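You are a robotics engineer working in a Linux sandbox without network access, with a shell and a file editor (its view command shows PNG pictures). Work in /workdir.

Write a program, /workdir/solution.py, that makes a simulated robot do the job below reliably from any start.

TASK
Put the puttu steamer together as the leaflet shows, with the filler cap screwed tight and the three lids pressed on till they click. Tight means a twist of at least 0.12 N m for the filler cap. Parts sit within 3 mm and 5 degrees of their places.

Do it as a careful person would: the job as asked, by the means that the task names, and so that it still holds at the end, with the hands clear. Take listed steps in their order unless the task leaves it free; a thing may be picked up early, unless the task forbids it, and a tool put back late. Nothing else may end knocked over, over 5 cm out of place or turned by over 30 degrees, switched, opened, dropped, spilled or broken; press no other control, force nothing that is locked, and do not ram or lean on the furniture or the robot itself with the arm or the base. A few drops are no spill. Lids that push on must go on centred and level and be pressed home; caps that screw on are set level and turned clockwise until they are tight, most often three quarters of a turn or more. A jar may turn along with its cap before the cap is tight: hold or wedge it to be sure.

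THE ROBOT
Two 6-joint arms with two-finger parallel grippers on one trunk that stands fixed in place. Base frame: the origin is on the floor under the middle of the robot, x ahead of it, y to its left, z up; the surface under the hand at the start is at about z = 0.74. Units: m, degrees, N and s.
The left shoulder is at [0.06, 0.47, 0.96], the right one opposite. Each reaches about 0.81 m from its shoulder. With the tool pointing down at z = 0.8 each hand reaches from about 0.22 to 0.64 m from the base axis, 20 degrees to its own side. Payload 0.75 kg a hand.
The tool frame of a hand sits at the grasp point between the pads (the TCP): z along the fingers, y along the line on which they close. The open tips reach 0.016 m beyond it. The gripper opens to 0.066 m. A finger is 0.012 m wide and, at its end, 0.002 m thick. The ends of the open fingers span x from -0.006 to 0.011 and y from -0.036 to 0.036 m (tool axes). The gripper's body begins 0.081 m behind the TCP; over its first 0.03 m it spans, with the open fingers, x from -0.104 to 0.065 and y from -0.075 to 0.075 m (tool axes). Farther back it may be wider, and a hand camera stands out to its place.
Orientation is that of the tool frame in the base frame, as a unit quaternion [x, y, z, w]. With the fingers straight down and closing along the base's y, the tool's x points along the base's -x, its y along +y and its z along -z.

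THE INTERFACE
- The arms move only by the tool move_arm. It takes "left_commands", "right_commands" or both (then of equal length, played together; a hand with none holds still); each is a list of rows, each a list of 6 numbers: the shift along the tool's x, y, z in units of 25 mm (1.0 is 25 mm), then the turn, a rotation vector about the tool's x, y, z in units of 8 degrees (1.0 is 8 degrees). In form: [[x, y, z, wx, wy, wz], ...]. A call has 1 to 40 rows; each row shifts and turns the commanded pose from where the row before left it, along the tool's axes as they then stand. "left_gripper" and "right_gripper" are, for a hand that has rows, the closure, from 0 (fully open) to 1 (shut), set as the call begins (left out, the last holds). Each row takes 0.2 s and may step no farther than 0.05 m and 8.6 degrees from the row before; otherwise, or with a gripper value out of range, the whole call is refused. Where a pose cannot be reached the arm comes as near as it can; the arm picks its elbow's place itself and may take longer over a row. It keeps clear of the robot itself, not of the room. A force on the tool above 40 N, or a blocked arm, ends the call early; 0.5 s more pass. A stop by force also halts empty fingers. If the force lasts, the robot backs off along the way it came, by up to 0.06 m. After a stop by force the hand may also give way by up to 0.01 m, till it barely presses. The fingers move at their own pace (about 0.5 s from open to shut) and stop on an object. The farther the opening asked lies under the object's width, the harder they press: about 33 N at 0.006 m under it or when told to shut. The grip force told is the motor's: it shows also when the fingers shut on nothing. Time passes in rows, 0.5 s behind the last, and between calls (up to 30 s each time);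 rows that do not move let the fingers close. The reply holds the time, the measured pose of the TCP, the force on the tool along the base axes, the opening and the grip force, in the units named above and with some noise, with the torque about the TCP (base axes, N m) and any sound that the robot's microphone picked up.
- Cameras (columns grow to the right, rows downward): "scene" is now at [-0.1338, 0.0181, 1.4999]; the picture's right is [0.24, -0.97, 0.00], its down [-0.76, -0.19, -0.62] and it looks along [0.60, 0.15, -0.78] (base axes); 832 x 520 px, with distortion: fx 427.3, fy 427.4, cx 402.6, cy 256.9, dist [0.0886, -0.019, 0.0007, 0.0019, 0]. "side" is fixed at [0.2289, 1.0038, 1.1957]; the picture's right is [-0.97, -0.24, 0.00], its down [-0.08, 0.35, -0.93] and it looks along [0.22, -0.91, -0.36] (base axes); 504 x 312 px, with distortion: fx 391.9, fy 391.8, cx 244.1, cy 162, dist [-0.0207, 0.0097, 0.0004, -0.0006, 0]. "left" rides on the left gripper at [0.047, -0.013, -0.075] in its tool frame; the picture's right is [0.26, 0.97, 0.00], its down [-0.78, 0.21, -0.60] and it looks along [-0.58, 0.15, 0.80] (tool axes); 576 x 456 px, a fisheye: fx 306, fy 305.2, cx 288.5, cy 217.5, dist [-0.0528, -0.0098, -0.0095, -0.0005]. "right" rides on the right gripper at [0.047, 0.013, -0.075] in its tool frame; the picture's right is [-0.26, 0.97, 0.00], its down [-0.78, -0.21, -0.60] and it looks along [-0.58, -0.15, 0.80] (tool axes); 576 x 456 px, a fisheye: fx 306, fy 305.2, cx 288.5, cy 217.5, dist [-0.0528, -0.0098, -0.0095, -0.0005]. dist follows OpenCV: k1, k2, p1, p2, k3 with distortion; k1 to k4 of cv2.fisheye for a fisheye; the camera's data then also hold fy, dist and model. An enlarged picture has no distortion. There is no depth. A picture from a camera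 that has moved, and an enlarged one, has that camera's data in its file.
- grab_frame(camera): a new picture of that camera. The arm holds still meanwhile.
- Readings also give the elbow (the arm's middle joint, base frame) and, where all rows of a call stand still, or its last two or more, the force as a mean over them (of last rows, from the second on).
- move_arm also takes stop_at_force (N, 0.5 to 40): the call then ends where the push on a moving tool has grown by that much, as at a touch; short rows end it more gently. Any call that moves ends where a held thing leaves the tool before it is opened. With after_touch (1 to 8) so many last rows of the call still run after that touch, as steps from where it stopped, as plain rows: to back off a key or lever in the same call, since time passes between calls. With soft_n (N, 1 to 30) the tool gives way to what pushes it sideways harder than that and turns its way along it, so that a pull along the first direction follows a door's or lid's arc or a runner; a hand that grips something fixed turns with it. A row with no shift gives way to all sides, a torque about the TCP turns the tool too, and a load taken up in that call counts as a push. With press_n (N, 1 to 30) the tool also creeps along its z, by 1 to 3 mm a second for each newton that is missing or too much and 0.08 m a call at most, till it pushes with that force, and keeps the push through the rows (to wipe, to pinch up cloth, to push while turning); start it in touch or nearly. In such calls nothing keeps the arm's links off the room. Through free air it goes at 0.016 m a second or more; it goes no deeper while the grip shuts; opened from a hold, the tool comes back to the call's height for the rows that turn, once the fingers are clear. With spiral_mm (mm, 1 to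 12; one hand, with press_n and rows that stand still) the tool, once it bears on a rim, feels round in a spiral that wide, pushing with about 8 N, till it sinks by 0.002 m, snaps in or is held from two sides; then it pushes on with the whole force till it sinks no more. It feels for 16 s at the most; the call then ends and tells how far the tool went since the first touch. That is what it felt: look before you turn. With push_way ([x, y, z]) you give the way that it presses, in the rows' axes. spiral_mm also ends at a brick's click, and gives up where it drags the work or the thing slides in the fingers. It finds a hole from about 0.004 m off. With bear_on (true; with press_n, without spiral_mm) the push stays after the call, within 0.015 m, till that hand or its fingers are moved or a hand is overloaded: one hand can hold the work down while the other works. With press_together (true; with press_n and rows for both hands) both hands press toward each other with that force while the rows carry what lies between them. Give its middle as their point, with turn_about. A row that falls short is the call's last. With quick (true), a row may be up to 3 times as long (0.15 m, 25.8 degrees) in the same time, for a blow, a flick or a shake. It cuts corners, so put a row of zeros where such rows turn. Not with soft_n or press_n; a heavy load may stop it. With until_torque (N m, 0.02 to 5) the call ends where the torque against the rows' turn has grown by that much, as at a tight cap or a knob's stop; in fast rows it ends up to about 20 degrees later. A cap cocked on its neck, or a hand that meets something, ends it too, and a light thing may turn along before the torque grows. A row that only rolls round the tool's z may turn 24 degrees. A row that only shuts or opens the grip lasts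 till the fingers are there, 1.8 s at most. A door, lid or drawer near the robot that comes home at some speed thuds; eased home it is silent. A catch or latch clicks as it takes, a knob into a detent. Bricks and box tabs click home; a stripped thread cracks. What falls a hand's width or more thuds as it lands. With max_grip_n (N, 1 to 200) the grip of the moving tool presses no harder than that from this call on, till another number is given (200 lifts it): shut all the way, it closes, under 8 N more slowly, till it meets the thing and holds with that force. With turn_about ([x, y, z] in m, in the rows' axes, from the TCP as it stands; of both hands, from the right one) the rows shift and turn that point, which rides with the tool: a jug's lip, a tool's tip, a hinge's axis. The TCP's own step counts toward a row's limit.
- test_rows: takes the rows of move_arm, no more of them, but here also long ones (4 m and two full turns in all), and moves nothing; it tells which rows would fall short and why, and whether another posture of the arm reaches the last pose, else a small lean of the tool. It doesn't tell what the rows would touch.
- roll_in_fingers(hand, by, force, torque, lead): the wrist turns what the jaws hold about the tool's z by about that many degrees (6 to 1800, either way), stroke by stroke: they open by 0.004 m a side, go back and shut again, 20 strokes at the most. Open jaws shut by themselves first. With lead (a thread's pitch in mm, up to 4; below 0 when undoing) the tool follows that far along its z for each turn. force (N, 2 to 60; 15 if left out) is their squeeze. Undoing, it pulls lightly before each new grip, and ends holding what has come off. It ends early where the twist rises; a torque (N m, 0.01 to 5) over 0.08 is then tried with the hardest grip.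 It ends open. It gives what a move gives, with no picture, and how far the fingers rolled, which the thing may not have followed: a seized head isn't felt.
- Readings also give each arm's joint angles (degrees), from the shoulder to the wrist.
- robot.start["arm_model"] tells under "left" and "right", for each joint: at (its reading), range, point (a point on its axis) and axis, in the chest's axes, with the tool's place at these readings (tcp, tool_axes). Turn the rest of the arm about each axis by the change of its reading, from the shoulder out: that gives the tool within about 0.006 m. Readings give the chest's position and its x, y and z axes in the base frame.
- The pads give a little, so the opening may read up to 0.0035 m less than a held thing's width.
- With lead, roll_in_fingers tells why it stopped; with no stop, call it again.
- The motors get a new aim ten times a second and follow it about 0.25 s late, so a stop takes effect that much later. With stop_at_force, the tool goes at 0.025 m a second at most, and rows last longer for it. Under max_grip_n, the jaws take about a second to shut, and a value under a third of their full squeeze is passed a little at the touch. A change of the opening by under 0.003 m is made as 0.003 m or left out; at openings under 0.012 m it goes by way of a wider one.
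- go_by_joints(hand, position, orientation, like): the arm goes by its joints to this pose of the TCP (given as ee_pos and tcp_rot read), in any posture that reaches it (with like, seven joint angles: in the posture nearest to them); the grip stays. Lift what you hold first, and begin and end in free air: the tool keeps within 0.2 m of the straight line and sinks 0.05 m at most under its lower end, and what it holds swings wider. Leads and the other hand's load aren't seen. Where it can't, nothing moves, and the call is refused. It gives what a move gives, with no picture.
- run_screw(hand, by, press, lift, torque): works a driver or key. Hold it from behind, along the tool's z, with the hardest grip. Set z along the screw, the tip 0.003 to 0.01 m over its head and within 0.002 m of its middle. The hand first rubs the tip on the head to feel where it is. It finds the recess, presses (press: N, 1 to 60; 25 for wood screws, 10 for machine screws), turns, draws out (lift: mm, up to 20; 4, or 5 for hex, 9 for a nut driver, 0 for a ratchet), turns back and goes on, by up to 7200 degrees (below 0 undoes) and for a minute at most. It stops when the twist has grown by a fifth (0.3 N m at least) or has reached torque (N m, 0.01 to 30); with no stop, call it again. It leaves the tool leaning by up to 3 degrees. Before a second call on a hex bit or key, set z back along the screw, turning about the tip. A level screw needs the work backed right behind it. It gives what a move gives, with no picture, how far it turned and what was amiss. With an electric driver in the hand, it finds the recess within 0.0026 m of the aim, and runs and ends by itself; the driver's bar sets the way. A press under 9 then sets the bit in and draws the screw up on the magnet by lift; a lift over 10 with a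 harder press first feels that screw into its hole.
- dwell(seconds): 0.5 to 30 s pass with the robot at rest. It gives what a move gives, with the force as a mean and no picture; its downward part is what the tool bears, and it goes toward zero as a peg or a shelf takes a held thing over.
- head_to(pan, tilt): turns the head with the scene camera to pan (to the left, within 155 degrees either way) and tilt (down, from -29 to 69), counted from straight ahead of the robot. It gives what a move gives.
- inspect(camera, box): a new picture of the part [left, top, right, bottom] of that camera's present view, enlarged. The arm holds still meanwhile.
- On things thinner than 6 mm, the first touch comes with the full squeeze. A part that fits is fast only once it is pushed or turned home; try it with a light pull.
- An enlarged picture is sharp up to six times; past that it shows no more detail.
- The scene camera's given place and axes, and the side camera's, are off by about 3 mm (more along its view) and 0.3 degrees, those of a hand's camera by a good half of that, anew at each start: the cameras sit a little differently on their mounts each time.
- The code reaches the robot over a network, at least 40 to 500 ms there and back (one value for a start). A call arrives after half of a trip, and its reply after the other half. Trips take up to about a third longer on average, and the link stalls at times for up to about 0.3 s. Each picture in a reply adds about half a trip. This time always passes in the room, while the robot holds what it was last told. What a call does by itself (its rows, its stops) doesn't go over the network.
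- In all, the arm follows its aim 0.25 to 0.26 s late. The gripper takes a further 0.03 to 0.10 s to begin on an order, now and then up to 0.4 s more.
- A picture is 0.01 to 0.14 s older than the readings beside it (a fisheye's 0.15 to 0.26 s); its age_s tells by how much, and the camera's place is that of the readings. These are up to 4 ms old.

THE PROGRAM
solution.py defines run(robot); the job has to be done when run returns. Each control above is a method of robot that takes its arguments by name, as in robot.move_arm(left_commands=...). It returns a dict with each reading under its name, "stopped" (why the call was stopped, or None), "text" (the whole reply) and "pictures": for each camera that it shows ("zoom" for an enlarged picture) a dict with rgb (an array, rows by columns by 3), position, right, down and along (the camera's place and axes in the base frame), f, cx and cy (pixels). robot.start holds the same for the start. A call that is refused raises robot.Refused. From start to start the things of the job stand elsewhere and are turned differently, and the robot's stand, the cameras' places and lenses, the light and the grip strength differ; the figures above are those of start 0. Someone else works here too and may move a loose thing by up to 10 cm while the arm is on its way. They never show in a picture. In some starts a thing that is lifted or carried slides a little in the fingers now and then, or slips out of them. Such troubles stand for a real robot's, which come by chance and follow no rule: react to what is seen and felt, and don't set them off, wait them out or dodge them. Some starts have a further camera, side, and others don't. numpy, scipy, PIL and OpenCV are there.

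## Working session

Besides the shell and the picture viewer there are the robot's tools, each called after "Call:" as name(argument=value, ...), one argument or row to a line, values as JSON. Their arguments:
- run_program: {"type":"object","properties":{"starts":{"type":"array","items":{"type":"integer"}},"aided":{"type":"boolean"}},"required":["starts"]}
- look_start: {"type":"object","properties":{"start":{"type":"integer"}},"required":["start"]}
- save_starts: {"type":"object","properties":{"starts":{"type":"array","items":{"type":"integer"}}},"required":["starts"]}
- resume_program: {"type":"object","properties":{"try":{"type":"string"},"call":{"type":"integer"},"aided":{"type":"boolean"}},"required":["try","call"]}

Start 0 reads:
t: 0.0
left_ee_pos: [0.327, 0.1317, 0.9931]
left_tcp_rot: [0.002, 1.0, 0.006, -0.005]
left_contact_force: [0.2, 0.1, -0.5]
left_ft_torque: [0.02, 0.01, 0.0]
left_finger_gap: 0.066
left_grasp_force: 0.0
left_joint angles: [51.7, 15.5, 0.0, 82.3, 0.1, 83.2, 51.4]
left_elbow: [0.145, 0.3621, 1.2331]
right_ee_pos: [0.297, -0.1915, 1.1197]
right_tcp_rot: [-0.002, 1.0, -0.005, -0.004]
right_contact_force: [-0.8, -0.6, -0.5]
right_ft_torque: [0.03, 0.02, 0.01]
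right_finger_gap: 0.066
right_grasp_force: 0.0
right_joint angles: [49.6, 3.0, 0.0, 74.9, 0.0, 102.9, 49.4]
right_elbow: [0.1091, -0.413, 1.256]
chest position: [0.0001, 0.0001, 0.96]
chest axes: [[1.0, 0.0, 0.0], [0.0, 1.0, 0.0], [0.0, 0.0, 1.0]]
head pan, tilt: [13.9, 51.7]
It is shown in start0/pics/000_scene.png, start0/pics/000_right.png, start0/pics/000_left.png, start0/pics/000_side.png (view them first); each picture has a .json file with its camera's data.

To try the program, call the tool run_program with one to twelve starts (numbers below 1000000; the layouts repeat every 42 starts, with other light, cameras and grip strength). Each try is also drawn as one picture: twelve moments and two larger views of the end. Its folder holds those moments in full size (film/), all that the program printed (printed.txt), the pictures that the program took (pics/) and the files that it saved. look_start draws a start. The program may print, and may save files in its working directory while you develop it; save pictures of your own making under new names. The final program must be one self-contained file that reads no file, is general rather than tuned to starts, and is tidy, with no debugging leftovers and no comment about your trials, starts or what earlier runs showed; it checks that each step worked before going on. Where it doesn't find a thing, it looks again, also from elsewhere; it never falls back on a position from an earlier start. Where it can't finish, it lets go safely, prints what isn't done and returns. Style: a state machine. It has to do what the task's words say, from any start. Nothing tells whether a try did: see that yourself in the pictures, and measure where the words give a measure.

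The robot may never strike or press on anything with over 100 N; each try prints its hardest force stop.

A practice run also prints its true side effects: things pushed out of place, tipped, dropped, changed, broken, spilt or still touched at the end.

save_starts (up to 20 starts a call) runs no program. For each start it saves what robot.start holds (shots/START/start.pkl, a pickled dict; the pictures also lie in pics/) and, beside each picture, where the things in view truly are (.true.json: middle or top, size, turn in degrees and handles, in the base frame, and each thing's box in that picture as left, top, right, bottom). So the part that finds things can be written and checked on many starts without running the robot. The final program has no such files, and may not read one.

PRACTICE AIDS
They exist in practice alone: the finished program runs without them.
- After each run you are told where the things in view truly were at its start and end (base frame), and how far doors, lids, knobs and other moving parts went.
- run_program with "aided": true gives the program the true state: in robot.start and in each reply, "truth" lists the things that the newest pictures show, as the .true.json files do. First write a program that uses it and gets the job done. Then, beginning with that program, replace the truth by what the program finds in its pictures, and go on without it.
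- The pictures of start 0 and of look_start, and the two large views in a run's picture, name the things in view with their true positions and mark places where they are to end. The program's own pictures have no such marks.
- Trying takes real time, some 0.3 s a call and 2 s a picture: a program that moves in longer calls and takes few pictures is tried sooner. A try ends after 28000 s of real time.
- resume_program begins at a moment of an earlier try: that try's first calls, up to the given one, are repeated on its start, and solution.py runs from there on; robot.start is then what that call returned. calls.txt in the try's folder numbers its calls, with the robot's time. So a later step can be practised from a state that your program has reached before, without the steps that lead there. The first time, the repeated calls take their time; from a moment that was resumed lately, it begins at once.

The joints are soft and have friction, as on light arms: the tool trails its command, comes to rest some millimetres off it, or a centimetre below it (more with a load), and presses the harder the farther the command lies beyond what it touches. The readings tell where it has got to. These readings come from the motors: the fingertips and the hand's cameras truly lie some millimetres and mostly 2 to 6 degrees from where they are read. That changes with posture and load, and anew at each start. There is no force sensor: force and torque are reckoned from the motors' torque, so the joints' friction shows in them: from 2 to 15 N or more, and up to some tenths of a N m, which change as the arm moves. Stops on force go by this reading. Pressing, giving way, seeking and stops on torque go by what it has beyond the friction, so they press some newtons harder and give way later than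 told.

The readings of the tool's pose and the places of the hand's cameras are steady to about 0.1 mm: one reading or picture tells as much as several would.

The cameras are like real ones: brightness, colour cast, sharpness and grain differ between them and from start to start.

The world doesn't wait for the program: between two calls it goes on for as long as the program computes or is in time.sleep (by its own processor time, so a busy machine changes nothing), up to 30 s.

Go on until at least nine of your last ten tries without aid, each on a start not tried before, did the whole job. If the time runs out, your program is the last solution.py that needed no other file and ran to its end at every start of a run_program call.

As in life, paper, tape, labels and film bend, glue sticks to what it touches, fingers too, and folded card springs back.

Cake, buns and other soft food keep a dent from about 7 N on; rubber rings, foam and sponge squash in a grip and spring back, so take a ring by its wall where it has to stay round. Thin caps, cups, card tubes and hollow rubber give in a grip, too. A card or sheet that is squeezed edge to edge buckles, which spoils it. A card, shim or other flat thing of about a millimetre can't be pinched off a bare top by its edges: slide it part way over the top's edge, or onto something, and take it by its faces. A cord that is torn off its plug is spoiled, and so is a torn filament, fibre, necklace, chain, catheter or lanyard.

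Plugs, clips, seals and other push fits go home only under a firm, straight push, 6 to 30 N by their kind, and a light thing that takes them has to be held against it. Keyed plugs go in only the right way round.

```bash
cd /workdir; ls -laR . | head -50; for f in start0/pics/*.json; do echo $f; cat $f; echo; done; nproc; free -g; python3 -c "import cv2, scipy, numpy; print(cv2.__version__, scipy.__version__, numpy.__version__)"; pip list 2>/dev/null
```

```text
.:
total 16
drwxr-xr-x  4 agent agent 4096 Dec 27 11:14 .
drwxr-xr-x 22 root  root  4096 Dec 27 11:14 ..
drwxr-xr-x  2 agent agent 4096 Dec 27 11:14 pics
drwxr-xr-x  3 agent agent 4096 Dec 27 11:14 start0

./pics:
total 8
drwxr-xr-x 2 agent agent 4096 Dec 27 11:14 .
drwxr-xr-x 4 agent agent 4096 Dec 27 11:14 ..

./start0:
total 12
drwxr-xr-x 3 agent agent 4096 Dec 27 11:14 .
drwxr-xr-x 4 agent agent 4096 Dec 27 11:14 ..
drwxr-xr-x 2 agent agent 4096 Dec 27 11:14 pics

./start0/pics:
total 1676
drwxr-xr-x 2 agent agent   4096 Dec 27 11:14 .
drwxr-xr-x 3 agent agent   4096 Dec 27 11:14 ..
-rw-r--r-- 1 agent agent    276 Jan  1  1970 000_left.json
-rw-r--r-- 1 agent agent 405867 Jan  1  1970 000_left.png
-rw-r--r-- 1 agent agent    280 Jan  1  1970 000_right.json
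-rw-r--r-- 1 agent agent 348388 Jan  1  1970 000_right.png
-rw-r--r-- 1 agent agent    275 Jan  1  1970 000_scene.json
-rw-r--r-- 1 agent agent 664466 Jan  1  1970 000_scene.png
-rw-r--r-- 1 agent agent    277 Jan  1  1970 000_side.json
-rw-r--r-- 1 agent agent 260569 Jan  1  1970 000_side.png
start0/pics/000_left.json
{"position": [0.2813, 0.1189, 1.0678], "right": [-0.252, 0.9676, 0.0171], "down": [0.7841, 0.1938, 0.5896], "along": [0.5672, 0.1619, -0.8075], "f": 306.0, "cx": 288.5, "cy": 217.5, "fy": 305.2, "dist": [-0.0528, -0.0098, -0.0095, -0.0005], "model": "fisheye", "age_s": 0.176}
start0/pics/000_right.json
{"position": [0.2499, -0.1773, 1.1943], "right": [0.2536, 0.9673, -0.0112], "down": [0.7821, -0.1982, 0.5909], "along": [0.5693, -0.1586, -0.8067], "f": 306.0, "cx": 288.5, "cy": 217.5, "fy": 305.2, "dist": [-0.0528, -0.0098, -0.0095, -0.0005], "model": "fisheye", "age_s": 0.164}
start0/pics/000_scene.json
{"position": [-0.1338, 0.0181, 1.4999], "right": [0.2397, -0.9709, 0.0], "down": [-0.7616, -0.188, -0.6202], "along": [0.6022, 0.1487, -0.7844], "f": 427.3, "cx": 402.6, "cy": 256.9, "fy": 427.4, "dist": [0.0886, -0.019, 0.0007, 0.0019, 0], "model": "radial", "age_s": 0.043}
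start0/pics/000_side.json
{"position": [0.2289, 1.0038, 1.1957], "right": [-0.9716, -0.2368, 0.0], "down": [-0.0848, 0.348, -0.9336], "along": [0.2211, -0.9071, -0.3582], "f": 391.9, "cx": 244.1, "cy": 162.0, "fy": 391.8, "dist": [-0.0207, 0.0097, 0.0004, -0.0006, 0], "model": "radial", "age_s": 0.036}
2
               total        used        free      shared  buff/cache   available
Mem:               3           0           3           0           0           3
Swap:              0           0           0
4.12.0 1.16.1 2.3.5
```

View /workdir/start0/pics/000_scene.png

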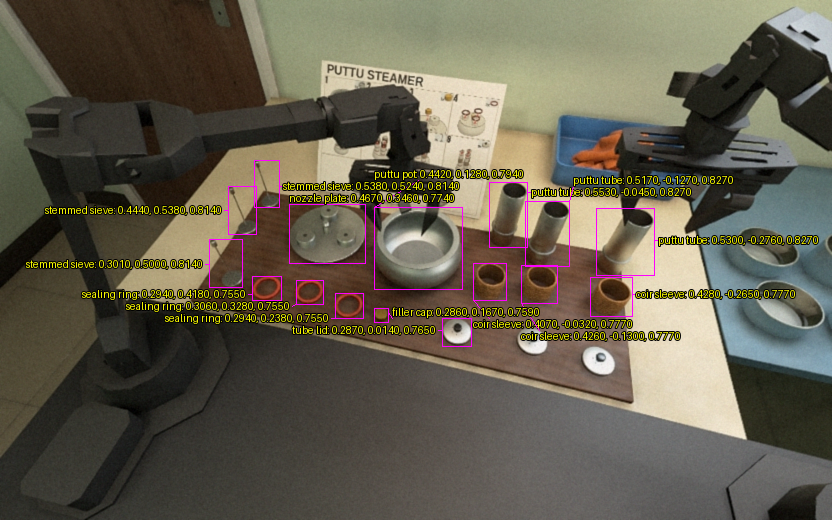

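View /workdir/start0/pics/000_right.png

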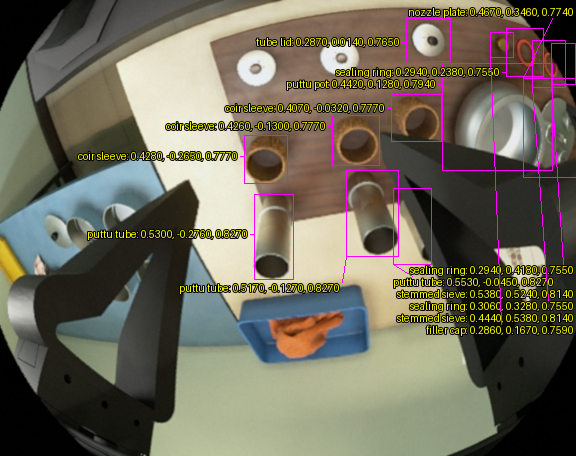

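View /workdir/start0/pics/000_left.png

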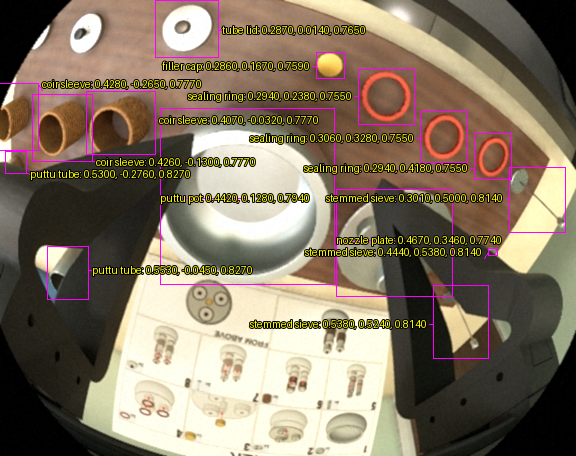

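View /workdir/start0/pics/000_side.png

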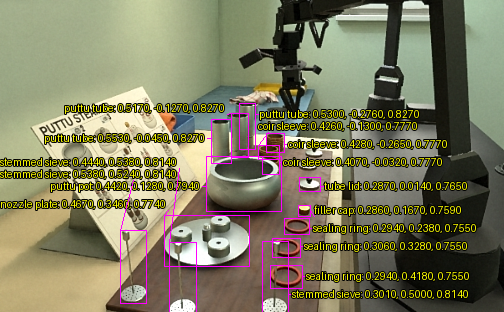

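Call:
save_starts(
  starts=[0,1,2,3,4,5,6,7,8,9,10,11,12,13,14,15,16,17,18,19],
)

```text
shots/0: start.pkl, pics/000_scene.true.json, pics/000_right.true.json, pics/000_left.true.json, pics/000_side.true.json
shots/1: start.pkl, pics/000_scene.true.json, pics/000_right.true.json, pics/000_left.true.json, pics/000_side.true.json
shots/2: start.pkl, pics/000_scene.true.json, pics/000_right.true.json, pics/000_left.true.json, pics/000_side.true.json
shots/3: start.pkl, pics/000_scene.true.json, pics/000_right.true.json, pics/000_left.true.json, pics/000_side.true.json
shots/4: start.pkl, pics/000_scene.true.json, pics/000_right.true.json, pics/000_left.true.json, pics/000_side.true.json
shots/5: start.pkl, pics/000_scene.true.json, pics/000_right.true.json, pics/000_left.true.json, pics/000_side.true.json
shots/6: start.pkl, pics/000_scene.true.json, pics/000_right.true.json, pics/000_left.true.json, pics/000_side.true.json
shots/7: start.pkl, pics/000_scene.true.json, pics/000_right.true.json, pics/000_left.true.json, pics/000_side.true.json
shots/8: start.pkl, pics/000_scene.true.json, pics/000_right.true.json, pics/000_left.true.json, pics/000_side.true.json
shots/9: start.pkl, pics/000_scene.true.json, pics/000_right.true.json, pics/000_left.true.json, pics/000_side.true.json
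shots/10: start.pkl, pics/000_scene.true.json, pics/000_right.true.json, pics/000_left.true.json, pics/000_side.true.json
shots/11: start.pkl, pics/000_scene.true.json, pics/000_right.true.json, pics/000_left.true.json, pics/000_side.true.json
shots/12: start.pkl, pics/000_scene.true.json, pics/000_right.true.json, pics/000_left.true.json, pics/000_side.true.json
shots/13: start.pkl, pics/000_scene.true.json, pics/000_right.true.json, pics/000_left.true.json, pics/000_side.true.json
shots/14: start.pkl, pics/000_scene.true.json, pics/000_right.true.json, pics/000_left.true.json, pics/000_side.true.json
shots/15: start.pkl, pics/000_scene.true.json, pics/000_right.true.json, pics/000_left.true.json, pics/000_side.true.json
shots/16: start.pkl, pics/000_scene.true.json, pics/000_right.true.json, pics/000_left.true.json, pics/000_side.true.json
shots/17: start.pkl, pics/000_scene.true.json, pics/000_right.true.json, pics/000_left.true.json, pics/000_side.true.json
shots/18: start.pkl, pics/000_scene.true.json, pics/000_right.true.json, pics/000_left.true.json, pics/000_side.true.json
shots/19: start.pkl, pics/000_scene.true.json, pics/000_right.true.json, pics/000_left.true.json, pics/000_side.true.json
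```

Call:
save_starts(
  starts=[20,21,22,23,24,25,26,27,28,29,30,31,32,33,34,35,36,37,38,39],
)

```text
shots/20: start.pkl, pics/000_scene.true.json, pics/000_right.true.json, pics/000_left.true.json, pics/000_side.true.json
shots/21: start.pkl, pics/000_scene.true.json, pics/000_right.true.json, pics/000_left.true.json, pics/000_side.true.json
shots/22: start.pkl, pics/000_scene.true.json, pics/000_right.true.json, pics/000_left.true.json, pics/000_side.true.json
shots/23: start.pkl, pics/000_scene.true.json, pics/000_right.true.json, pics/000_left.true.json, pics/000_side.true.json
shots/24: start.pkl, pics/000_scene.true.json, pics/000_right.true.json, pics/000_left.true.json, pics/000_side.true.json
shots/25: start.pkl, pics/000_scene.true.json, pics/000_right.true.json, pics/000_left.true.json, pics/000_side.true.json
shots/26: start.pkl, pics/000_scene.true.json, pics/000_right.true.json, pics/000_left.true.json, pics/000_side.true.json
shots/27: start.pkl, pics/000_scene.true.json, pics/000_right.true.json, pics/000_left.true.json, pics/000_side.true.json
shots/28: start.pkl, pics/000_scene.true.json, pics/000_right.true.json, pics/000_left.true.json, pics/000_side.true.json
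shots/29: start.pkl, pics/000_scene.true.json, pics/000_right.true.json, pics/000_left.true.json, pics/000_side.true.json
shots/30: start.pkl, pics/000_scene.true.json, pics/000_right.true.json, pics/000_left.true.json, pics/000_side.true.json
shots/31: start.pkl, pics/000_scene.true.json, pics/000_right.true.json, pics/000_left.true.json, pics/000_side.true.json
shots/32: start.pkl, pics/000_scene.true.json, pics/000_right.true.json, pics/000_left.true.json, pics/000_side.true.json
shots/33: start.pkl, pics/000_scene.true.json, pics/000_right.true.json, pics/000_left.true.json, pics/000_side.true.json
shots/34: start.pkl, pics/000_scene.true.json, pics/000_right.true.json, pics/000_left.true.json, pics/000_side.true.json
shots/35: start.pkl, pics/000_scene.true.json, pics/000_right.true.json, pics/000_left.true.json, pics/000_side.true.json
shots/36: start.pkl, pics/000_scene.true.json, pics/000_right.true.json, pics/000_left.true.json, pics/000_side.true.json
shots/37: start.pkl, pics/000_scene.true.json, pics/000_right.true.json, pics/000_left.true.json, pics/000_side.true.json
shots/38: start.pkl, pics/000_scene.true.json, pics/000_right.true.json, pics/000_left.true.json, pics/000_side.true.json
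shots/39: start.pkl, pics/000_scene.true.json, pics/000_right.true.json, pics/000_left.true.json, pics/000_side.true.json
```

```bash
cd /workdir; ls -R shots/0; cat shots/0/pics/000_scene.true.json; python3 -c "
import pickle
d=pickle.load(open('shots/0/start.pkl','rb'))
for k,v in d.items():
    if k=='pictures':
        for c,p in v.items(): print(c,{a:(b if a!='rgb' else b.shape) for a,b in p.items()})
    else: print(repr(k),repr(v))
"
```

```text
shots/0:
pics
start.pkl

shots/0/pics:
000_left.json
000_left.png
000_left.true.json
000_right.json
000_right.png
000_right.true.json
000_scene.json
000_scene.png
000_scene.true.json
000_side.json
000_side.png
000_side.true.json
{"time_s": 0.0, "things": [{"name": "puttu pot", "centre": [0.442, 0.128, 0.794], "size": [0.188, 0.188, 0.085], "yaw": 90.0, "tilt": 0, "foot_top_z": [0.752, 0.837], "box": [374, 207, 462, 289]}, {"name": "nozzle plate", "centre": [0.467, 0.346, 0.774], "size": [0.174, 0.174, 0.045], "yaw": -75.0, "tilt": 0, "foot_top_z": [0.752, 0.797], "box": [289, 204, 365, 263]}, {"name": "sealing ring", "centre": [0.294, 0.418, 0.755], "size": [0.056, 0.056, 0.007], "yaw": 90.0, "tilt": 0, "foot_top_z": [0.752, 0.759], "box": [252, 276, 281, 300]}, {"name": "puttu tube", "centre": [0.553, -0.045, 0.827], "size": [0.056, 0.056, 0.15], "yaw": -80.0, "tilt": 0, "foot_top_z": [0.752, 0.902], "box": [489, 182, 527, 247]}, {"name": "coir sleeve", "centre": [0.407, -0.032, 0.777], "size": [0.06, 0.06, 0.05], "yaw": 90.0, "tilt": 0, "foot_top_z": [0.752, 0.802], "box": [473, 263, 506, 300]}, {"name": "stemmed sieve", "centre": [0.538, 0.524, 0.814], "size": [0.042, 0.042, 0.124], "yaw": -74.0, "tilt": 0, "foot_top_z": [0.752, 0.876], "box": [254, 160, 279, 207]}, {"name": "sealing ring", "centre": [0.306, 0.328, 0.755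], "size": [0.056, 0.056, 0.007], "yaw": 175.0, "tilt": 0, "foot_top_z": [0.752, 0.759], "box": [296, 280, 323, 304]}, {"name": "puttu tube", "centre": [0.517, -0.127, 0.827], "size": [0.056, 0.056, 0.15], "yaw": 90.0, "tilt": 0, "foot_top_z": [0.752, 0.902], "box": [525, 201, 569, 266]}, {"name": "coir sleeve", "centre": [0.426, -0.13, 0.777], "size": [0.06, 0.06, 0.05], "yaw": -176.0, "tilt": 0, "foot_top_z": [0.752, 0.802], "box": [521, 265, 557, 303]}, {"name": "stemmed sieve", "centre": [0.444, 0.538, 0.814], "size": [0.042, 0.042, 0.124], "yaw": 5.0, "tilt": 0, "foot_top_z": [0.752, 0.876], "box": [228, 186, 256, 234]}, {"name": "sealing ring", "centre": [0.294, 0.238, 0.755], "size": [0.056, 0.056, 0.007], "yaw": 90.0, "tilt": 0, "foot_top_z": [0.752, 0.759], "box": [335, 293, 363, 318]}, {"name": "puttu tube", "centre": [0.53, -0.276, 0.827], "size": [0.056, 0.056, 0.15], "yaw": 45.0, "tilt": 0, "foot_top_z": [0.752, 0.902], "box": [596, 208, 654, 275]}, {"name": "coir sleeve", "centre": [0.428, -0.265, 0.777], "size": [0.06, 0.06, 0.05], "yaw": -129.0, "tilt": 0, "foot_top_z": [0.752, 0.802], "box": [590, 277, 632, 316]}, {"name": "stemmed sieve", "centre": [0.301, 0.5, 0.814], "size": [0.042, 0.042, 0.124], "yaw": 70.0, "tilt": 0, "foot_top_z": [0.752, 0.876], "box": [209, 239, 242, 287]}, {"name": "filler cap", "centre": [0.286, 0.167, 0.759], "size": [0.026, 0.025, 0.014], "yaw": 113.0, "tilt": 0, "foot_top_z": [0.752, 0.766], "box": [374, 308, 388, 322]}, {"name": "tube lid", "centre": [0.287, 0.014, 0.765], "size": [0.057, 0.057, 0.026], "yaw": 64.0, "tilt": 0, "foot_top_z": [0.752, 0.777], "box": [442, 318, 471, 346]}]}'stopped' None
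'text' 't: 0.0\nleft_ee_pos: [0.327, 0.1317, 0.9931]\nleft_tcp_rot: [0.002, 1.0, 0.006, -0.005]\nleft_contact_force: [0.2, 0.1, -0.5]\nleft_ft_torque: [0.02, 0.01, 0.0]\nleft_finger_gap: 0.066\nleft_grasp_force: 0.0\nleft_joint angles: [51.7, 15.5, 0.0, 82.3, 0.1, 83.2, 51.4]\nleft_elbow: [0.145, 0.3621, 1.2331]\nright_ee_pos: [0.297, -0.1915, 1.1197]\nright_tcp_rot: [-0.002, 1.0, -0.005, -0.004]\nright_contact_force: [-0.8, -0.6, -0.5]\nright_ft_torque: [0.03, 0.02, 0.01]\nright_finger_gap: 0.066\nright_grasp_force: 0.0\nright_joint angles: [49.6, 3.0, 0.0, 74.9, 0.0, 102.9, 49.4]\nright_elbow: [0.1091, -0.413, 1.256]\nchest position: [0.0001, 0.0001, 0.96]\nchest axes: [[1.0, 0.0, 0.0], [0.0, 1.0, 0.0], [0.0, 0.0, 1.0]]\nhead pan, tilt: [13.9, 51.7]'
't' 0.0
'left_ee_pos' [0.327, 0.1317, 0.9931]
'left_tcp_rot' [0.002, 1.0, 0.006, -0.005]
'left_contact_force' [0.2, 0.1, -0.5]
'left_ft_torque' [0.02, 0.01, 0.0]
'left_finger_gap' 0.066
'left_grasp_force' 0.0
'left_joint angles' [51.7, 15.5, 0.0, 82.3, 0.1, 83.2, 51.4]
'left_elbow' [0.145, 0.3621, 1.2331]
'right_ee_pos' [0.297, -0.1915, 1.1197]
'right_tcp_rot' [-0.002, 1.0, -0.005, -0.004]
'right_contact_force' [-0.8, -0.6, -0.5]
'right_ft_torque' [0.03, 0.02, 0.01]
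'right_finger_gap' 0.066
'right_grasp_force' 0.0
'right_joint angles' [49.6, 3.0, 0.0, 74.9, 0.0, 102.9, 49.4]
'right_elbow' [0.1091, -0.413, 1.256]
'chest position' [0.0001, 0.0001, 0.96]
'chest axes' [[1.0, 0.0, 0.0], [0.0, 1.0, 0.0], [0.0, 0.0, 1.0]]
'head pan, tilt' [13.9, 51.7]
scene {'position': array([-0.1338,  0.0181,  1.4999]), 'right': array([ 0.2397, -0.9709,  0.    ]), 'down': array([-0.7616, -0.188 , -0.6202]), 'along': array([ 0.6022,  0.1487, -0.7844]), 'f': 427.3, 'cx': 402.6, 'cy': 256.9, 'fy': 427.4, 'dist': array([ 0.0886, -0.019 ,  0.0007,  0.0019,  0.    ]), 'model': 'radial', 'age_s': 0.043, 'rgb': (520, 832, 3)}
right {'position': array([ 0.2499, -0.1773,  1.1943]), 'right': array([ 0.2536,  0.9673, -0.0112]), 'down': array([ 0.7821, -0.1982,  0.5909]), 'along': array([ 0.5693, -0.1586, -0.8067]), 'f': 306.0, 'cx': 288.5, 'cy': 217.5, 'fy': 305.2, 'dist': array([-0.0528, -0.0098, -0.0095, -0.0005]), 'model': 'fisheye', 'age_s': 0.164, 'rgb': (456, 576, 3)}
left {'position': array([0.2813, 0.1189, 1.0678]), 'right': array([-0.252 ,  0.9676,  0.0171]), 'down': array([0.7841, 0.1938, 0.5896]), 'along': array([ 0.5672,  0.1619, -0.8075]), 'f': 306.0, 'cx': 288.5, 'cy': 217.5, 'fy': 305.2, 'dist': array([-0.0528, -0.0098, -0.0095, -0.0005]), 'model': 'fisheye', 'age_s': 0.176, 'rgb': (456, 576, 3)}
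side {'position': array([0.2289, 1.0038, 1.1957]), 'right': array([-0.9716, -0.2368,  0.    ]), 'down': array([-0.0848,  0.348 , -0.9336]), 'along': array([ 0.2211, -0.9071, -0.3582]), 'f': 391.9, 'cx': 244.1, 'cy': 162.0, 'fy': 391.8, 'dist': array([-0.0207,  0.0097,  0.0004, -0.0006,  0.    ]), 'model': 'radial', 'age_s': 0.036, 'rgb': (312, 504, 3)}
'arm_model' {'left': {'at': [51.67, 15.46, 0.0, 82.32, 0.1, 83.19, 51.41], 'range': [[-175.0, 175.0], [-104.0, 70.0], [0.0, 0.0], [2.0, 178.0], [-175.0, 175.0], [-105.0, 126.0], [-175.0, 175.0]], 'point': [[0.06, 0.47, -0.048], [0.06, 0.47, 0.0], [0.06, 0.47, 0.0], [0.1452, 0.3623, 0.2733], [0.2681, 0.2068, 0.2462], [0.3295, 0.1291, 0.2327], [0.3283, 0.1304, 0.128]], 'axis': [[0.0, 0.0, -1.0], [0.7844, 0.6202, 0.0], [0.0, 0.0, 0.0], [0.7844, 0.6202, 0.0], [-0.6145, 0.7772, 0.1353], [0.7843, 0.6204, -0.0017], [0.0119, -0.0123, 0.9999]], 'slides': [False, False, False, False, False, False, False], 'tcp': [0.3272, 0.1316, 0.033], 'tool_axes': [[-0.9999, 0.0034, 0.0111], [0.0035, 0.9999, 0.0122], [-0.0111, 0.0123, -0.9999]]}, 'right': {'at': [49.61, 3.01, 0.0, 74.92, -0.01, 102.9, 49.38], 'range': [[-175.0, 175.0], [-104.0, 70.0], [0.0, 0.0], [2.0, 178.0], [-175.0, 175.0], [-105.0, 126.0], [-175.0, 175.0]], 'point': [[0.06, -0.47, -0.0481], [0.06, -0.47, 0.0], [0.06, -0.47, 0.0], [0.1087, -0.4127, 0.2965], [0.2355, -0.2638, 0.3383], [0.2988, -0.1893, 0.3592], [0.2979, -0.1904, 0.2545]], 'axis': [[0.0, 0.0, 1.0], [-0.7616, 0.648, 0.0], [0.0, 0.0, 0.0], [-0.7616, 0.648, 0.0], [0.6337, 0.7448, 0.2092], [-0.7616, 0.6481, -0.0003], [-0.0091, -0.011, -0.9999]], 'slides': [False, False, False, False, False, False, False], 'tcp': [0.2971, -0.1915, 0.1595], 'tool_axes': [[-1.0, -0.003, 0.0083], [-0.0031, 0.9999, -0.011], [-0.0083, -0.011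, -0.9999]]}}
```

```bash
cd /workdir; mkdir -p dev tmp; cat > dev/mont.py <<'E'
import sys, cv2, numpy as np
def mont(files, cols, out, scale=1.0, labels=None):
    ims=[cv2.imread(f) if isinstance(f,str) else f for f in files]
    h=max(i.shape[0] for i in ims); w=max(i.shape[1] for i in ims)
    rows=(len(ims)+cols-1)//cols
    M=np.zeros((rows*h,cols*w,3),np.uint8)
    for k,i in enumerate(ims):
        r,c=divmod(k,cols); M[r*h:r*h+i.shape[0],c*w:c*w+i.shape[1]]=i
        if labels: cv2.putText(M,str(labels[k]),(c*w+5,r*h+22),0,0.7,(0,255,255),2)
    if scale!=1: M=cv2.resize(M,None,fx=scale,fy=scale,interpolation=cv2.INTER_AREA if scale<1 else cv2.INTER_CUBIC)
    cv2.imwrite(out,M)
if __name__=='__main__':
    fs=sys.argv[4:]
    mont(fs,int(sys.argv[2]),sys.argv[1],float(sys.argv[3]),[f.split('/')[-1][:-4] for f in fs])
E
python3 -c "
import sys; sys.path.insert(0,'dev')
from mont import mont
mont([f'shots/{i}/pics/000_scene.png' for i in range(1,13)],3,'tmp/m.png',0.75,list(range(1,13)))
"
python3 - <<'E'
import json,glob
for s in range(0,40):
    T={}
    for f in glob.glob(f'shots/{s}/pics/*.true.json'):
        for t in json.load(open(f))['things']:
            T[(t['name'],tuple(t['centre']))]=t
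    print(s, len(T), ' '.join(f"{k[0].split()[-1]}({k[1][0]:.2f},{k[1][1]:.2f})" for k in sorted(T)), sorted(set(t['foot_top_z'][0] for t in T.values())))
E
```

```text
0 16 sleeve(0.41,-0.03) sleeve(0.43,-0.13) sleeve(0.43,-0.27) cap(0.29,0.17) plate(0.47,0.35) pot(0.44,0.13) tube(0.52,-0.13) tube(0.53,-0.28) tube(0.55,-0.04) ring(0.29,0.24) ring(0.29,0.42) ring(0.31,0.33) sieve(0.30,0.50) sieve(0.44,0.54) sieve(0.54,0.52) lid(0.29,0.01) [0.752]
1 16 sleeve(0.41,-0.21) sleeve(0.46,0.02) sleeve(0.47,-0.06) cap(0.30,0.17) plate(0.50,0.39) pot(0.49,0.18) tube(0.58,-0.23) tube(0.60,-0.06) tube(0.61,0.02) ring(0.32,0.29) ring(0.32,0.48) ring(0.34,0.38) sieve(0.38,0.56) sieve(0.45,0.53) sieve(0.52,0.55) lid(0.35,0.02) [0.752]
2 16 sleeve(0.33,0.11) sleeve(0.45,-0.10) sleeve(0.48,-0.01) cap(0.30,0.19) plate(0.52,0.40) pot(0.49,0.18) tube(0.54,-0.22) tube(0.57,0.02) tube(0.65,-0.08) ring(0.31,0.45) ring(0.34,0.29) ring(0.34,0.38) sieve(0.32,0.52) sieve(0.50,0.57) sieve(0.58,0.59) lid(0.37,0.00) [0.74, 0.752]
3 16 sleeve(0.43,-0.21) sleeve(0.45,0.02) sleeve(0.45,-0.07) cap(0.36,0.17) plate(0.50,0.40) pot(0.48,0.18) tube(0.54,-0.23) tube(0.56,-0.07) tube(0.68,0.01) ring(0.30,0.18) ring(0.30,0.46) ring(0.33,0.38) sieve(0.32,0.58) sieve(0.39,0.55) sieve(0.52,0.56) lid(0.34,0.10) [0.734, 0.752]
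4 16 sleeve(0.43,-0.22) sleeve(0.45,0.02) sleeve(0.46,-0.06) cap(0.36,0.32) plate(0.50,0.40) pot(0.49,0.18) tube(0.52,-0.22) tube(0.56,-0.08) tube(0.60,0.02) ring(0.32,0.38) ring(0.33,0.47) ring(0.34,0.25) sieve(0.31,0.55) sieve(0.37,0.57) sieve(0.57,0.55) lid(0.31,0.08) [0.752]
5 16 sleeve(0.45,-0.15) sleeve(0.46,-0.24) sleeve(0.49,-0.06) cap(0.36,0.11) plate(0.51,0.33) pot(0.49,0.11) tube(0.55,-0.26) tube(0.56,-0.15) tube(0.62,-0.05) ring(0.30,0.23) ring(0.33,0.30) ring(0.38,0.51) sieve(0.31,0.50) sieve(0.33,0.39) sieve(0.55,0.49) lid(0.32,-0.01) [0.752]
6 16 sleeve(0.51,-0.18) sleeve(0.51,-0.03) sleeve(0.51,0.07) cap(0.40,0.19) plate(0.57,0.45) pot(0.54,0.23) tube(0.61,-0.14) tube(0.62,0.07) tube(0.62,-0.01) ring(0.38,0.28) ring(0.39,0.50) ring(0.39,0.43) sieve(0.41,0.62) sieve(0.49,0.61) sieve(0.62,0.60) lid(0.40,0.09) [0.752]
7 16 sleeve(0.46,-0.17) sleeve(0.46,-0.08) sleeve(0.46,0.02) cap(0.36,0.17) plate(0.52,0.40) pot(0.49,0.18) tube(0.57,-0.08) tube(0.59,-0.22) tube(0.62,0.01) ring(0.31,0.43) ring(0.33,0.25) ring(0.34,0.56) sieve(0.41,0.55) sieve(0.49,0.55) sieve(0.60,0.54) lid(0.34,0.08) [0.752]
8 16 sleeve(0.48,0.09) sleeve(0.50,-0.15) sleeve(0.51,-0.03) cap(0.34,0.15) plate(0.55,0.44) pot(0.54,0.23) tube(0.58,-0.01) tube(0.62,0.07) tube(0.65,-0.16) ring(0.39,0.43) ring(0.39,0.52) ring(0.40,0.30) sieve(0.42,0.59) sieve(0.54,0.60) sieve(0.62,0.60) lid(0.37,0.07) [0.752]
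9 16 sleeve(0.35,0.16) sleeve(0.43,-0.21) sleeve(0.46,0.02) cap(0.30,0.09) plate(0.52,0.40) pot(0.49,0.18) tube(0.57,0.02) tube(0.59,-0.20) tube(0.59,-0.07) ring(0.33,0.50) ring(0.34,0.29) ring(0.35,0.38) sieve(0.31,0.59) sieve(0.49,0.56) sieve(0.59,0.58) lid(0.47,-0.09) [0.752]
10 16 sleeve(0.46,-0.32) sleeve(0.46,-0.09) sleeve(0.52,-0.20) cap(0.34,0.02) plate(0.52,0.28) pot(0.49,0.07) tube(0.55,-0.10) tube(0.55,-0.28) tube(0.61,-0.17) ring(0.34,0.35) ring(0.34,0.27) ring(0.34,0.17) sieve(0.32,0.43) sieve(0.48,0.44) sieve(0.59,0.44) lid(0.35,-0.10) [0.752]
11 16 sleeve(0.44,-0.19) sleeve(0.46,0.02) sleeve(0.48,-0.08) cap(0.32,0.21) plate(0.51,0.41) pot(0.49,0.18) tube(0.57,0.02) tube(0.60,-0.16) tube(0.61,-0.06) ring(0.32,0.29) ring(0.33,0.43) ring(0.34,0.11) sieve(0.38,0.59) sieve(0.47,0.57) sieve(0.59,0.57) lid(0.35,0.02) [0.752]
12 16 sleeve(0.44,-0.07) sleeve(0.46,0.02) sleeve(0.47,-0.18) cap(0.32,0.12) plate(0.52,0.40) pot(0.49,0.18) tube(0.54,0.02) tube(0.56,-0.09) tube(0.57,-0.19) ring(0.33,0.22) ring(0.34,0.38) ring(0.34,0.47) sieve(0.39,0.58) sieve(0.46,0.57) sieve(0.54,0.57) lid(0.34,0.03) [0.752]
13 16 sleeve(0.31,-0.10) sleeve(0.45,-0.08) sleeve(0.46,-0.20) cap(0.30,0.10) plate(0.52,0.39) pot(0.49,0.18) tube(0.53,0.01) tube(0.60,-0.18) tube(0.65,-0.09) ring(0.33,0.51) ring(0.33,0.30) ring(0.35,0.38) sieve(0.41,0.55) sieve(0.49,0.55) sieve(0.57,0.55) lid(0.36,-0.00) [0.74, 0.752]
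14 16 sleeve(0.44,-0.22) sleeve(0.46,-0.07) sleeve(0.50,0.03) cap(0.30,0.14) plate(0.51,0.40) pot(0.49,0.18) tube(0.56,-0.21) tube(0.61,0.03) tube(0.65,-0.09) ring(0.31,0.37) ring(0.34,0.25) ring(0.34,0.47) sieve(0.33,0.56) sieve(0.53,0.55) sieve(0.60,0.55) lid(0.34,0.00) [0.74, 0.752]
15 16 sleeve(0.46,-0.00) sleeve(0.47,-0.22) sleeve(0.48,-0.10) cap(0.33,0.21) plate(0.49,0.39) pot(0.49,0.18) tube(0.57,-0.07) tube(0.58,-0.20) tube(0.58,0.01) ring(0.32,0.28) ring(0.33,0.37) ring(0.33,0.55) sieve(0.31,0.46) sieve(0.52,0.57) sieve(0.59,0.58) lid(0.33,0.07) [0.752]
16 16 sleeve(0.43,-0.07) sleeve(0.44,0.02) sleeve(0.47,-0.19) cap(0.30,0.13) plate(0.47,0.39) pot(0.49,0.18) tube(0.55,-0.22) tube(0.57,-0.08) tube(0.57,0.02) ring(0.31,0.30) ring(0.33,0.38) ring(0.34,0.47) sieve(0.42,0.55) sieve(0.49,0.55) sieve(0.60,0.57) lid(0.32,0.04) [0.752]
17 16 sleeve(0.45,-0.14) sleeve(0.48,-0.24) sleeve(0.48,-0.05) cap(0.36,-0.14) plate(0.50,0.34) pot(0.48,0.12) tube(0.56,-0.04) tube(0.59,-0.28) tube(0.62,-0.12) ring(0.32,0.52) ring(0.33,0.22) ring(0.34,0.41) sieve(0.41,0.50) sieve(0.49,0.48) sieve(0.56,0.52) lid(0.32,0.03) [0.752]
18 16 sleeve(0.42,-0.14) sleeve(0.44,-0.24) sleeve(0.45,-0.04) cap(0.33,0.04) plate(0.51,0.35) pot(0.48,0.12) tube(0.54,-0.13) tube(0.56,-0.23) tube(0.66,-0.13) ring(0.30,0.42) ring(0.34,0.23) ring(0.34,0.33) sieve(0.32,0.52) sieve(0.46,0.53) sieve(0.56,0.50) lid(0.31,0.13) [0.74, 0.752]
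19 16 sleeve(0.42,-0.17) sleeve(0.44,-0.09) sleeve(0.44,0.01) cap(0.31,0.08) plate(0.50,0.38) pot(0.48,0.17) tube(0.53,-0.22) tube(0.54,-0.07) tube(0.55,0.01) ring(0.30,0.51) ring(0.31,0.37) ring(0.31,0.24) sieve(0.39,0.56) sieve(0.48,0.57) sieve(0.58,0.56) lid(0.34,0.01) [0.752]
20 16 sleeve(0.43,0.01) sleeve(0.47,-0.22) sleeve(0.47,-0.09) cap(0.50,0.00) plate(0.50,0.39) pot(0.48,0.17) tube(0.56,0.01) tube(0.57,-0.20) tube(0.58,-0.07) ring(0.30,0.03) ring(0.33,0.36) ring(0.35,0.45) sieve(0.36,0.54) sieve(0.47,0.54) sieve(0.54,0.56) lid(0.32,0.13) [0.752]
21 16 sleeve(0.37,0.05) sleeve(0.51,-0.13) sleeve(0.55,-0.23) cap(0.39,0.13) plate(0.57,0.35) pot(0.54,0.13) tube(0.60,-0.05) tube(0.64,-0.26) tube(0.66,-0.13) ring(0.37,0.19) ring(0.37,0.29) ring(0.39,0.42) sieve(0.41,0.53) sieve(0.54,0.50) sieve(0.60,0.49) lid(0.40,-0.03) [0.752]
22 16 sleeve(0.42,-0.19) sleeve(0.43,0.02) sleeve(0.46,-0.08) cap(0.32,0.14) plate(0.52,0.40) pot(0.49,0.18) tube(0.55,0.03) tube(0.60,-0.16) tube(0.61,-0.08) ring(0.31,0.50) ring(0.34,0.25) ring(0.34,0.38) sieve(0.36,0.58) sieve(0.45,0.56) sieve(0.54,0.58) lid(0.32,0.05) [0.752]
23 16 sleeve(0.43,-0.19) sleeve(0.46,-0.08) sleeve(0.46,0.02) cap(0.35,0.02) plate(0.49,0.40) pot(0.49,0.18) tube(0.57,0.01) tube(0.60,-0.18) tube(0.66,-0.09) ring(0.32,0.50) ring(0.34,0.29) ring(0.34,0.38) sieve(0.42,0.58) sieve(0.48,0.57) sieve(0.60,0.56) lid(0.33,0.11) [0.74, 0.752]
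24 16 sleeve(0.43,-0.17) sleeve(0.46,-0.08) sleeve(0.46,0.02) cap(0.33,0.10) plate(0.52,0.40) pot(0.49,0.18) tube(0.52,-0.16) tube(0.53,-0.07) tube(0.57,0.02) ring(0.31,0.58) ring(0.31,0.40) ring(0.35,0.21) sieve(0.34,0.51) sieve(0.49,0.55) sieve(0.58,0.58) lid(0.32,0.03) [0.752]
25 16 sleeve(0.45,-0.11) sleeve(0.48,-0.20) sleeve(0.48,0.02) cap(0.29,0.12) plate(0.52,0.40) pot(0.49,0.18) tube(0.56,0.02) tube(0.58,-0.19) tube(0.59,-0.05) ring(0.33,0.26) ring(0.33,0.50) ring(0.34,0.39) sieve(0.41,0.58) sieve(0.51,0.56) sieve(0.58,0.58) lid(0.33,0.06) [0.752]
26 16 sleeve(0.43,-0.10) sleeve(0.46,0.01) sleeve(0.48,-0.21) cap(0.34,0.22) plate(0.50,0.41) pot(0.49,0.17) tube(0.57,-0.06) tube(0.57,0.01) tube(0.57,-0.22) ring(0.32,0.57) ring(0.35,0.28) ring(0.35,0.39) sieve(0.41,0.55) sieve(0.49,0.55) sieve(0.60,0.57) lid(0.32,0.04) [0.752]
27 16 sleeve(0.47,-0.07) sleeve(0.48,-0.23) sleeve(0.51,-0.33) cap(0.34,0.01) plate(0.52,0.30) pot(0.49,0.08) tube(0.57,-0.08) tube(0.58,-0.17) tube(0.59,-0.33) ring(0.32,0.45) ring(0.34,0.19) ring(0.34,0.28) sieve(0.40,0.48) sieve(0.47,0.47) sieve(0.57,0.45) lid(0.35,-0.08) [0.752]
28 16 sleeve(0.39,-0.17) sleeve(0.41,0.06) sleeve(0.42,-0.08) cap(0.28,0.20) plate(0.47,0.45) pot(0.44,0.23) tube(0.52,0.07) tube(0.55,-0.15) tube(0.56,-0.01) ring(0.29,0.41) ring(0.29,0.52) ring(0.29,0.30) sieve(0.32,0.62) sieve(0.44,0.60) sieve(0.51,0.63) lid(0.28,0.13) [0.752]
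29 16 sleeve(0.46,-0.20) sleeve(0.46,0.03) sleeve(0.47,-0.07) cap(0.30,-0.04) plate(0.51,0.41) pot(0.49,0.19) tube(0.55,-0.21) tube(0.60,0.01) tube(0.62,-0.08) ring(0.33,0.37) ring(0.34,0.28) ring(0.35,0.18) sieve(0.32,0.57) sieve(0.39,0.57) sieve(0.48,0.56) lid(0.35,-0.13) [0.752]
30 16 sleeve(0.41,-0.14) sleeve(0.45,-0.04) sleeve(0.47,-0.24) cap(0.35,0.07) plate(0.51,0.33) pot(0.48,0.12) tube(0.56,-0.14) tube(0.56,-0.04) tube(0.59,-0.26) ring(0.30,0.42) ring(0.32,0.30) ring(0.33,0.23) sieve(0.38,0.50) sieve(0.48,0.52) sieve(0.56,0.49) lid(0.34,0.01) [0.752]
31 16 sleeve(0.40,-0.07) sleeve(0.44,0.02) sleeve(0.47,-0.20) cap(0.30,0.21) plate(0.51,0.39) pot(0.49,0.17) tube(0.56,-0.18) tube(0.56,-0.07) tube(0.56,0.01) ring(0.34,0.28) ring(0.34,0.37) ring(0.36,0.47) sieve(0.31,0.57) sieve(0.45,0.56) sieve(0.56,0.54) lid(0.32,-0.04) [0.752]
32 16 sleeve(0.46,-0.17) sleeve(0.49,-0.31) sleeve(0.49,-0.09) cap(0.34,0.11) plate(0.51,0.30) pot(0.49,0.08) tube(0.57,-0.19) tube(0.59,-0.11) tube(0.60,-0.31) ring(0.31,0.41) ring(0.33,0.32) ring(0.34,0.19) sieve(0.40,0.45) sieve(0.47,0.46) sieve(0.60,0.45) lid(0.35,-0.04) [0.752]
33 16 sleeve(0.31,-0.05) sleeve(0.46,-0.23) sleeve(0.46,-0.13) cap(0.34,0.08) plate(0.52,0.25) pot(0.49,0.03) tube(0.60,-0.35) tube(0.61,-0.14) tube(0.62,-0.23) ring(0.32,0.18) ring(0.34,0.43) ring(0.34,0.32) sieve(0.41,0.40) sieve(0.47,0.40) sieve(0.55,0.41) lid(0.34,-0.14) [0.752]
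34 16 sleeve(0.43,-0.22) sleeve(0.44,-0.08) sleeve(0.46,0.03) cap(0.52,-0.12) plate(0.51,0.39) pot(0.48,0.17) tube(0.55,0.01) tube(0.56,-0.23) tube(0.64,-0.08) ring(0.30,0.12) ring(0.34,0.47) ring(0.35,0.38) sieve(0.34,0.56) sieve(0.48,0.55) sieve(0.58,0.55) lid(0.35,0.03) [0.74, 0.752]
35 16 sleeve(0.45,-0.16) sleeve(0.48,-0.08) sleeve(0.48,0.01) cap(0.31,0.14) plate(0.51,0.41) pot(0.49,0.19) tube(0.53,-0.21) tube(0.58,0.01) tube(0.60,-0.08) ring(0.32,0.56) ring(0.34,0.30) ring(0.36,0.39) sieve(0.40,0.57) sieve(0.48,0.57) sieve(0.56,0.57) lid(0.33,0.04) [0.752]
36 16 sleeve(0.32,-0.29) sleeve(0.49,-0.18) sleeve(0.52,-0.29) cap(0.33,-0.01) plate(0.51,0.29) pot(0.49,0.07) tube(0.53,-0.10) tube(0.60,-0.29) tube(0.61,-0.19) ring(0.32,0.45) ring(0.34,0.15) ring(0.35,0.36) sieve(0.36,0.26) sieve(0.39,0.45) sieve(0.55,0.45) lid(0.45,-0.07) [0.752]
37 16 sleeve(0.46,-0.17) sleeve(0.46,-0.08) sleeve(0.46,0.02) cap(0.31,0.22) plate(0.52,0.40) pot(0.49,0.17) tube(0.53,-0.23) tube(0.57,-0.08) tube(0.66,-0.08) ring(0.34,0.29) ring(0.34,0.38) ring(0.34,0.47) sieve(0.38,0.56) sieve(0.49,0.55) sieve(0.59,0.56) lid(0.32,0.04) [0.74, 0.752]
38 16 sleeve(0.33,0.18) sleeve(0.45,-0.15) sleeve(0.46,-0.03) cap(0.32,0.53) plate(0.52,0.45) pot(0.49,0.23) tube(0.57,-0.03) tube(0.57,-0.17) tube(0.60,0.07) ring(0.32,0.64) ring(0.33,0.32) ring(0.36,0.46) sieve(0.41,0.64) sieve(0.48,0.64) sieve(0.57,0.60) lid(0.35,0.07) [0.752]
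39 16 sleeve(0.39,0.15) sleeve(0.53,-0.20) sleeve(0.53,-0.02) cap(0.40,0.06) plate(0.57,0.34) pot(0.55,0.13) tube(0.62,-0.03) tube(0.63,-0.13) tube(0.65,-0.21) ring(0.39,0.32) ring(0.40,0.43) ring(0.41,0.24) sieve(0.37,0.52) sieve(0.48,0.49) sieve(0.64,0.51) lid(0.39,-0.04) [0.752]
```

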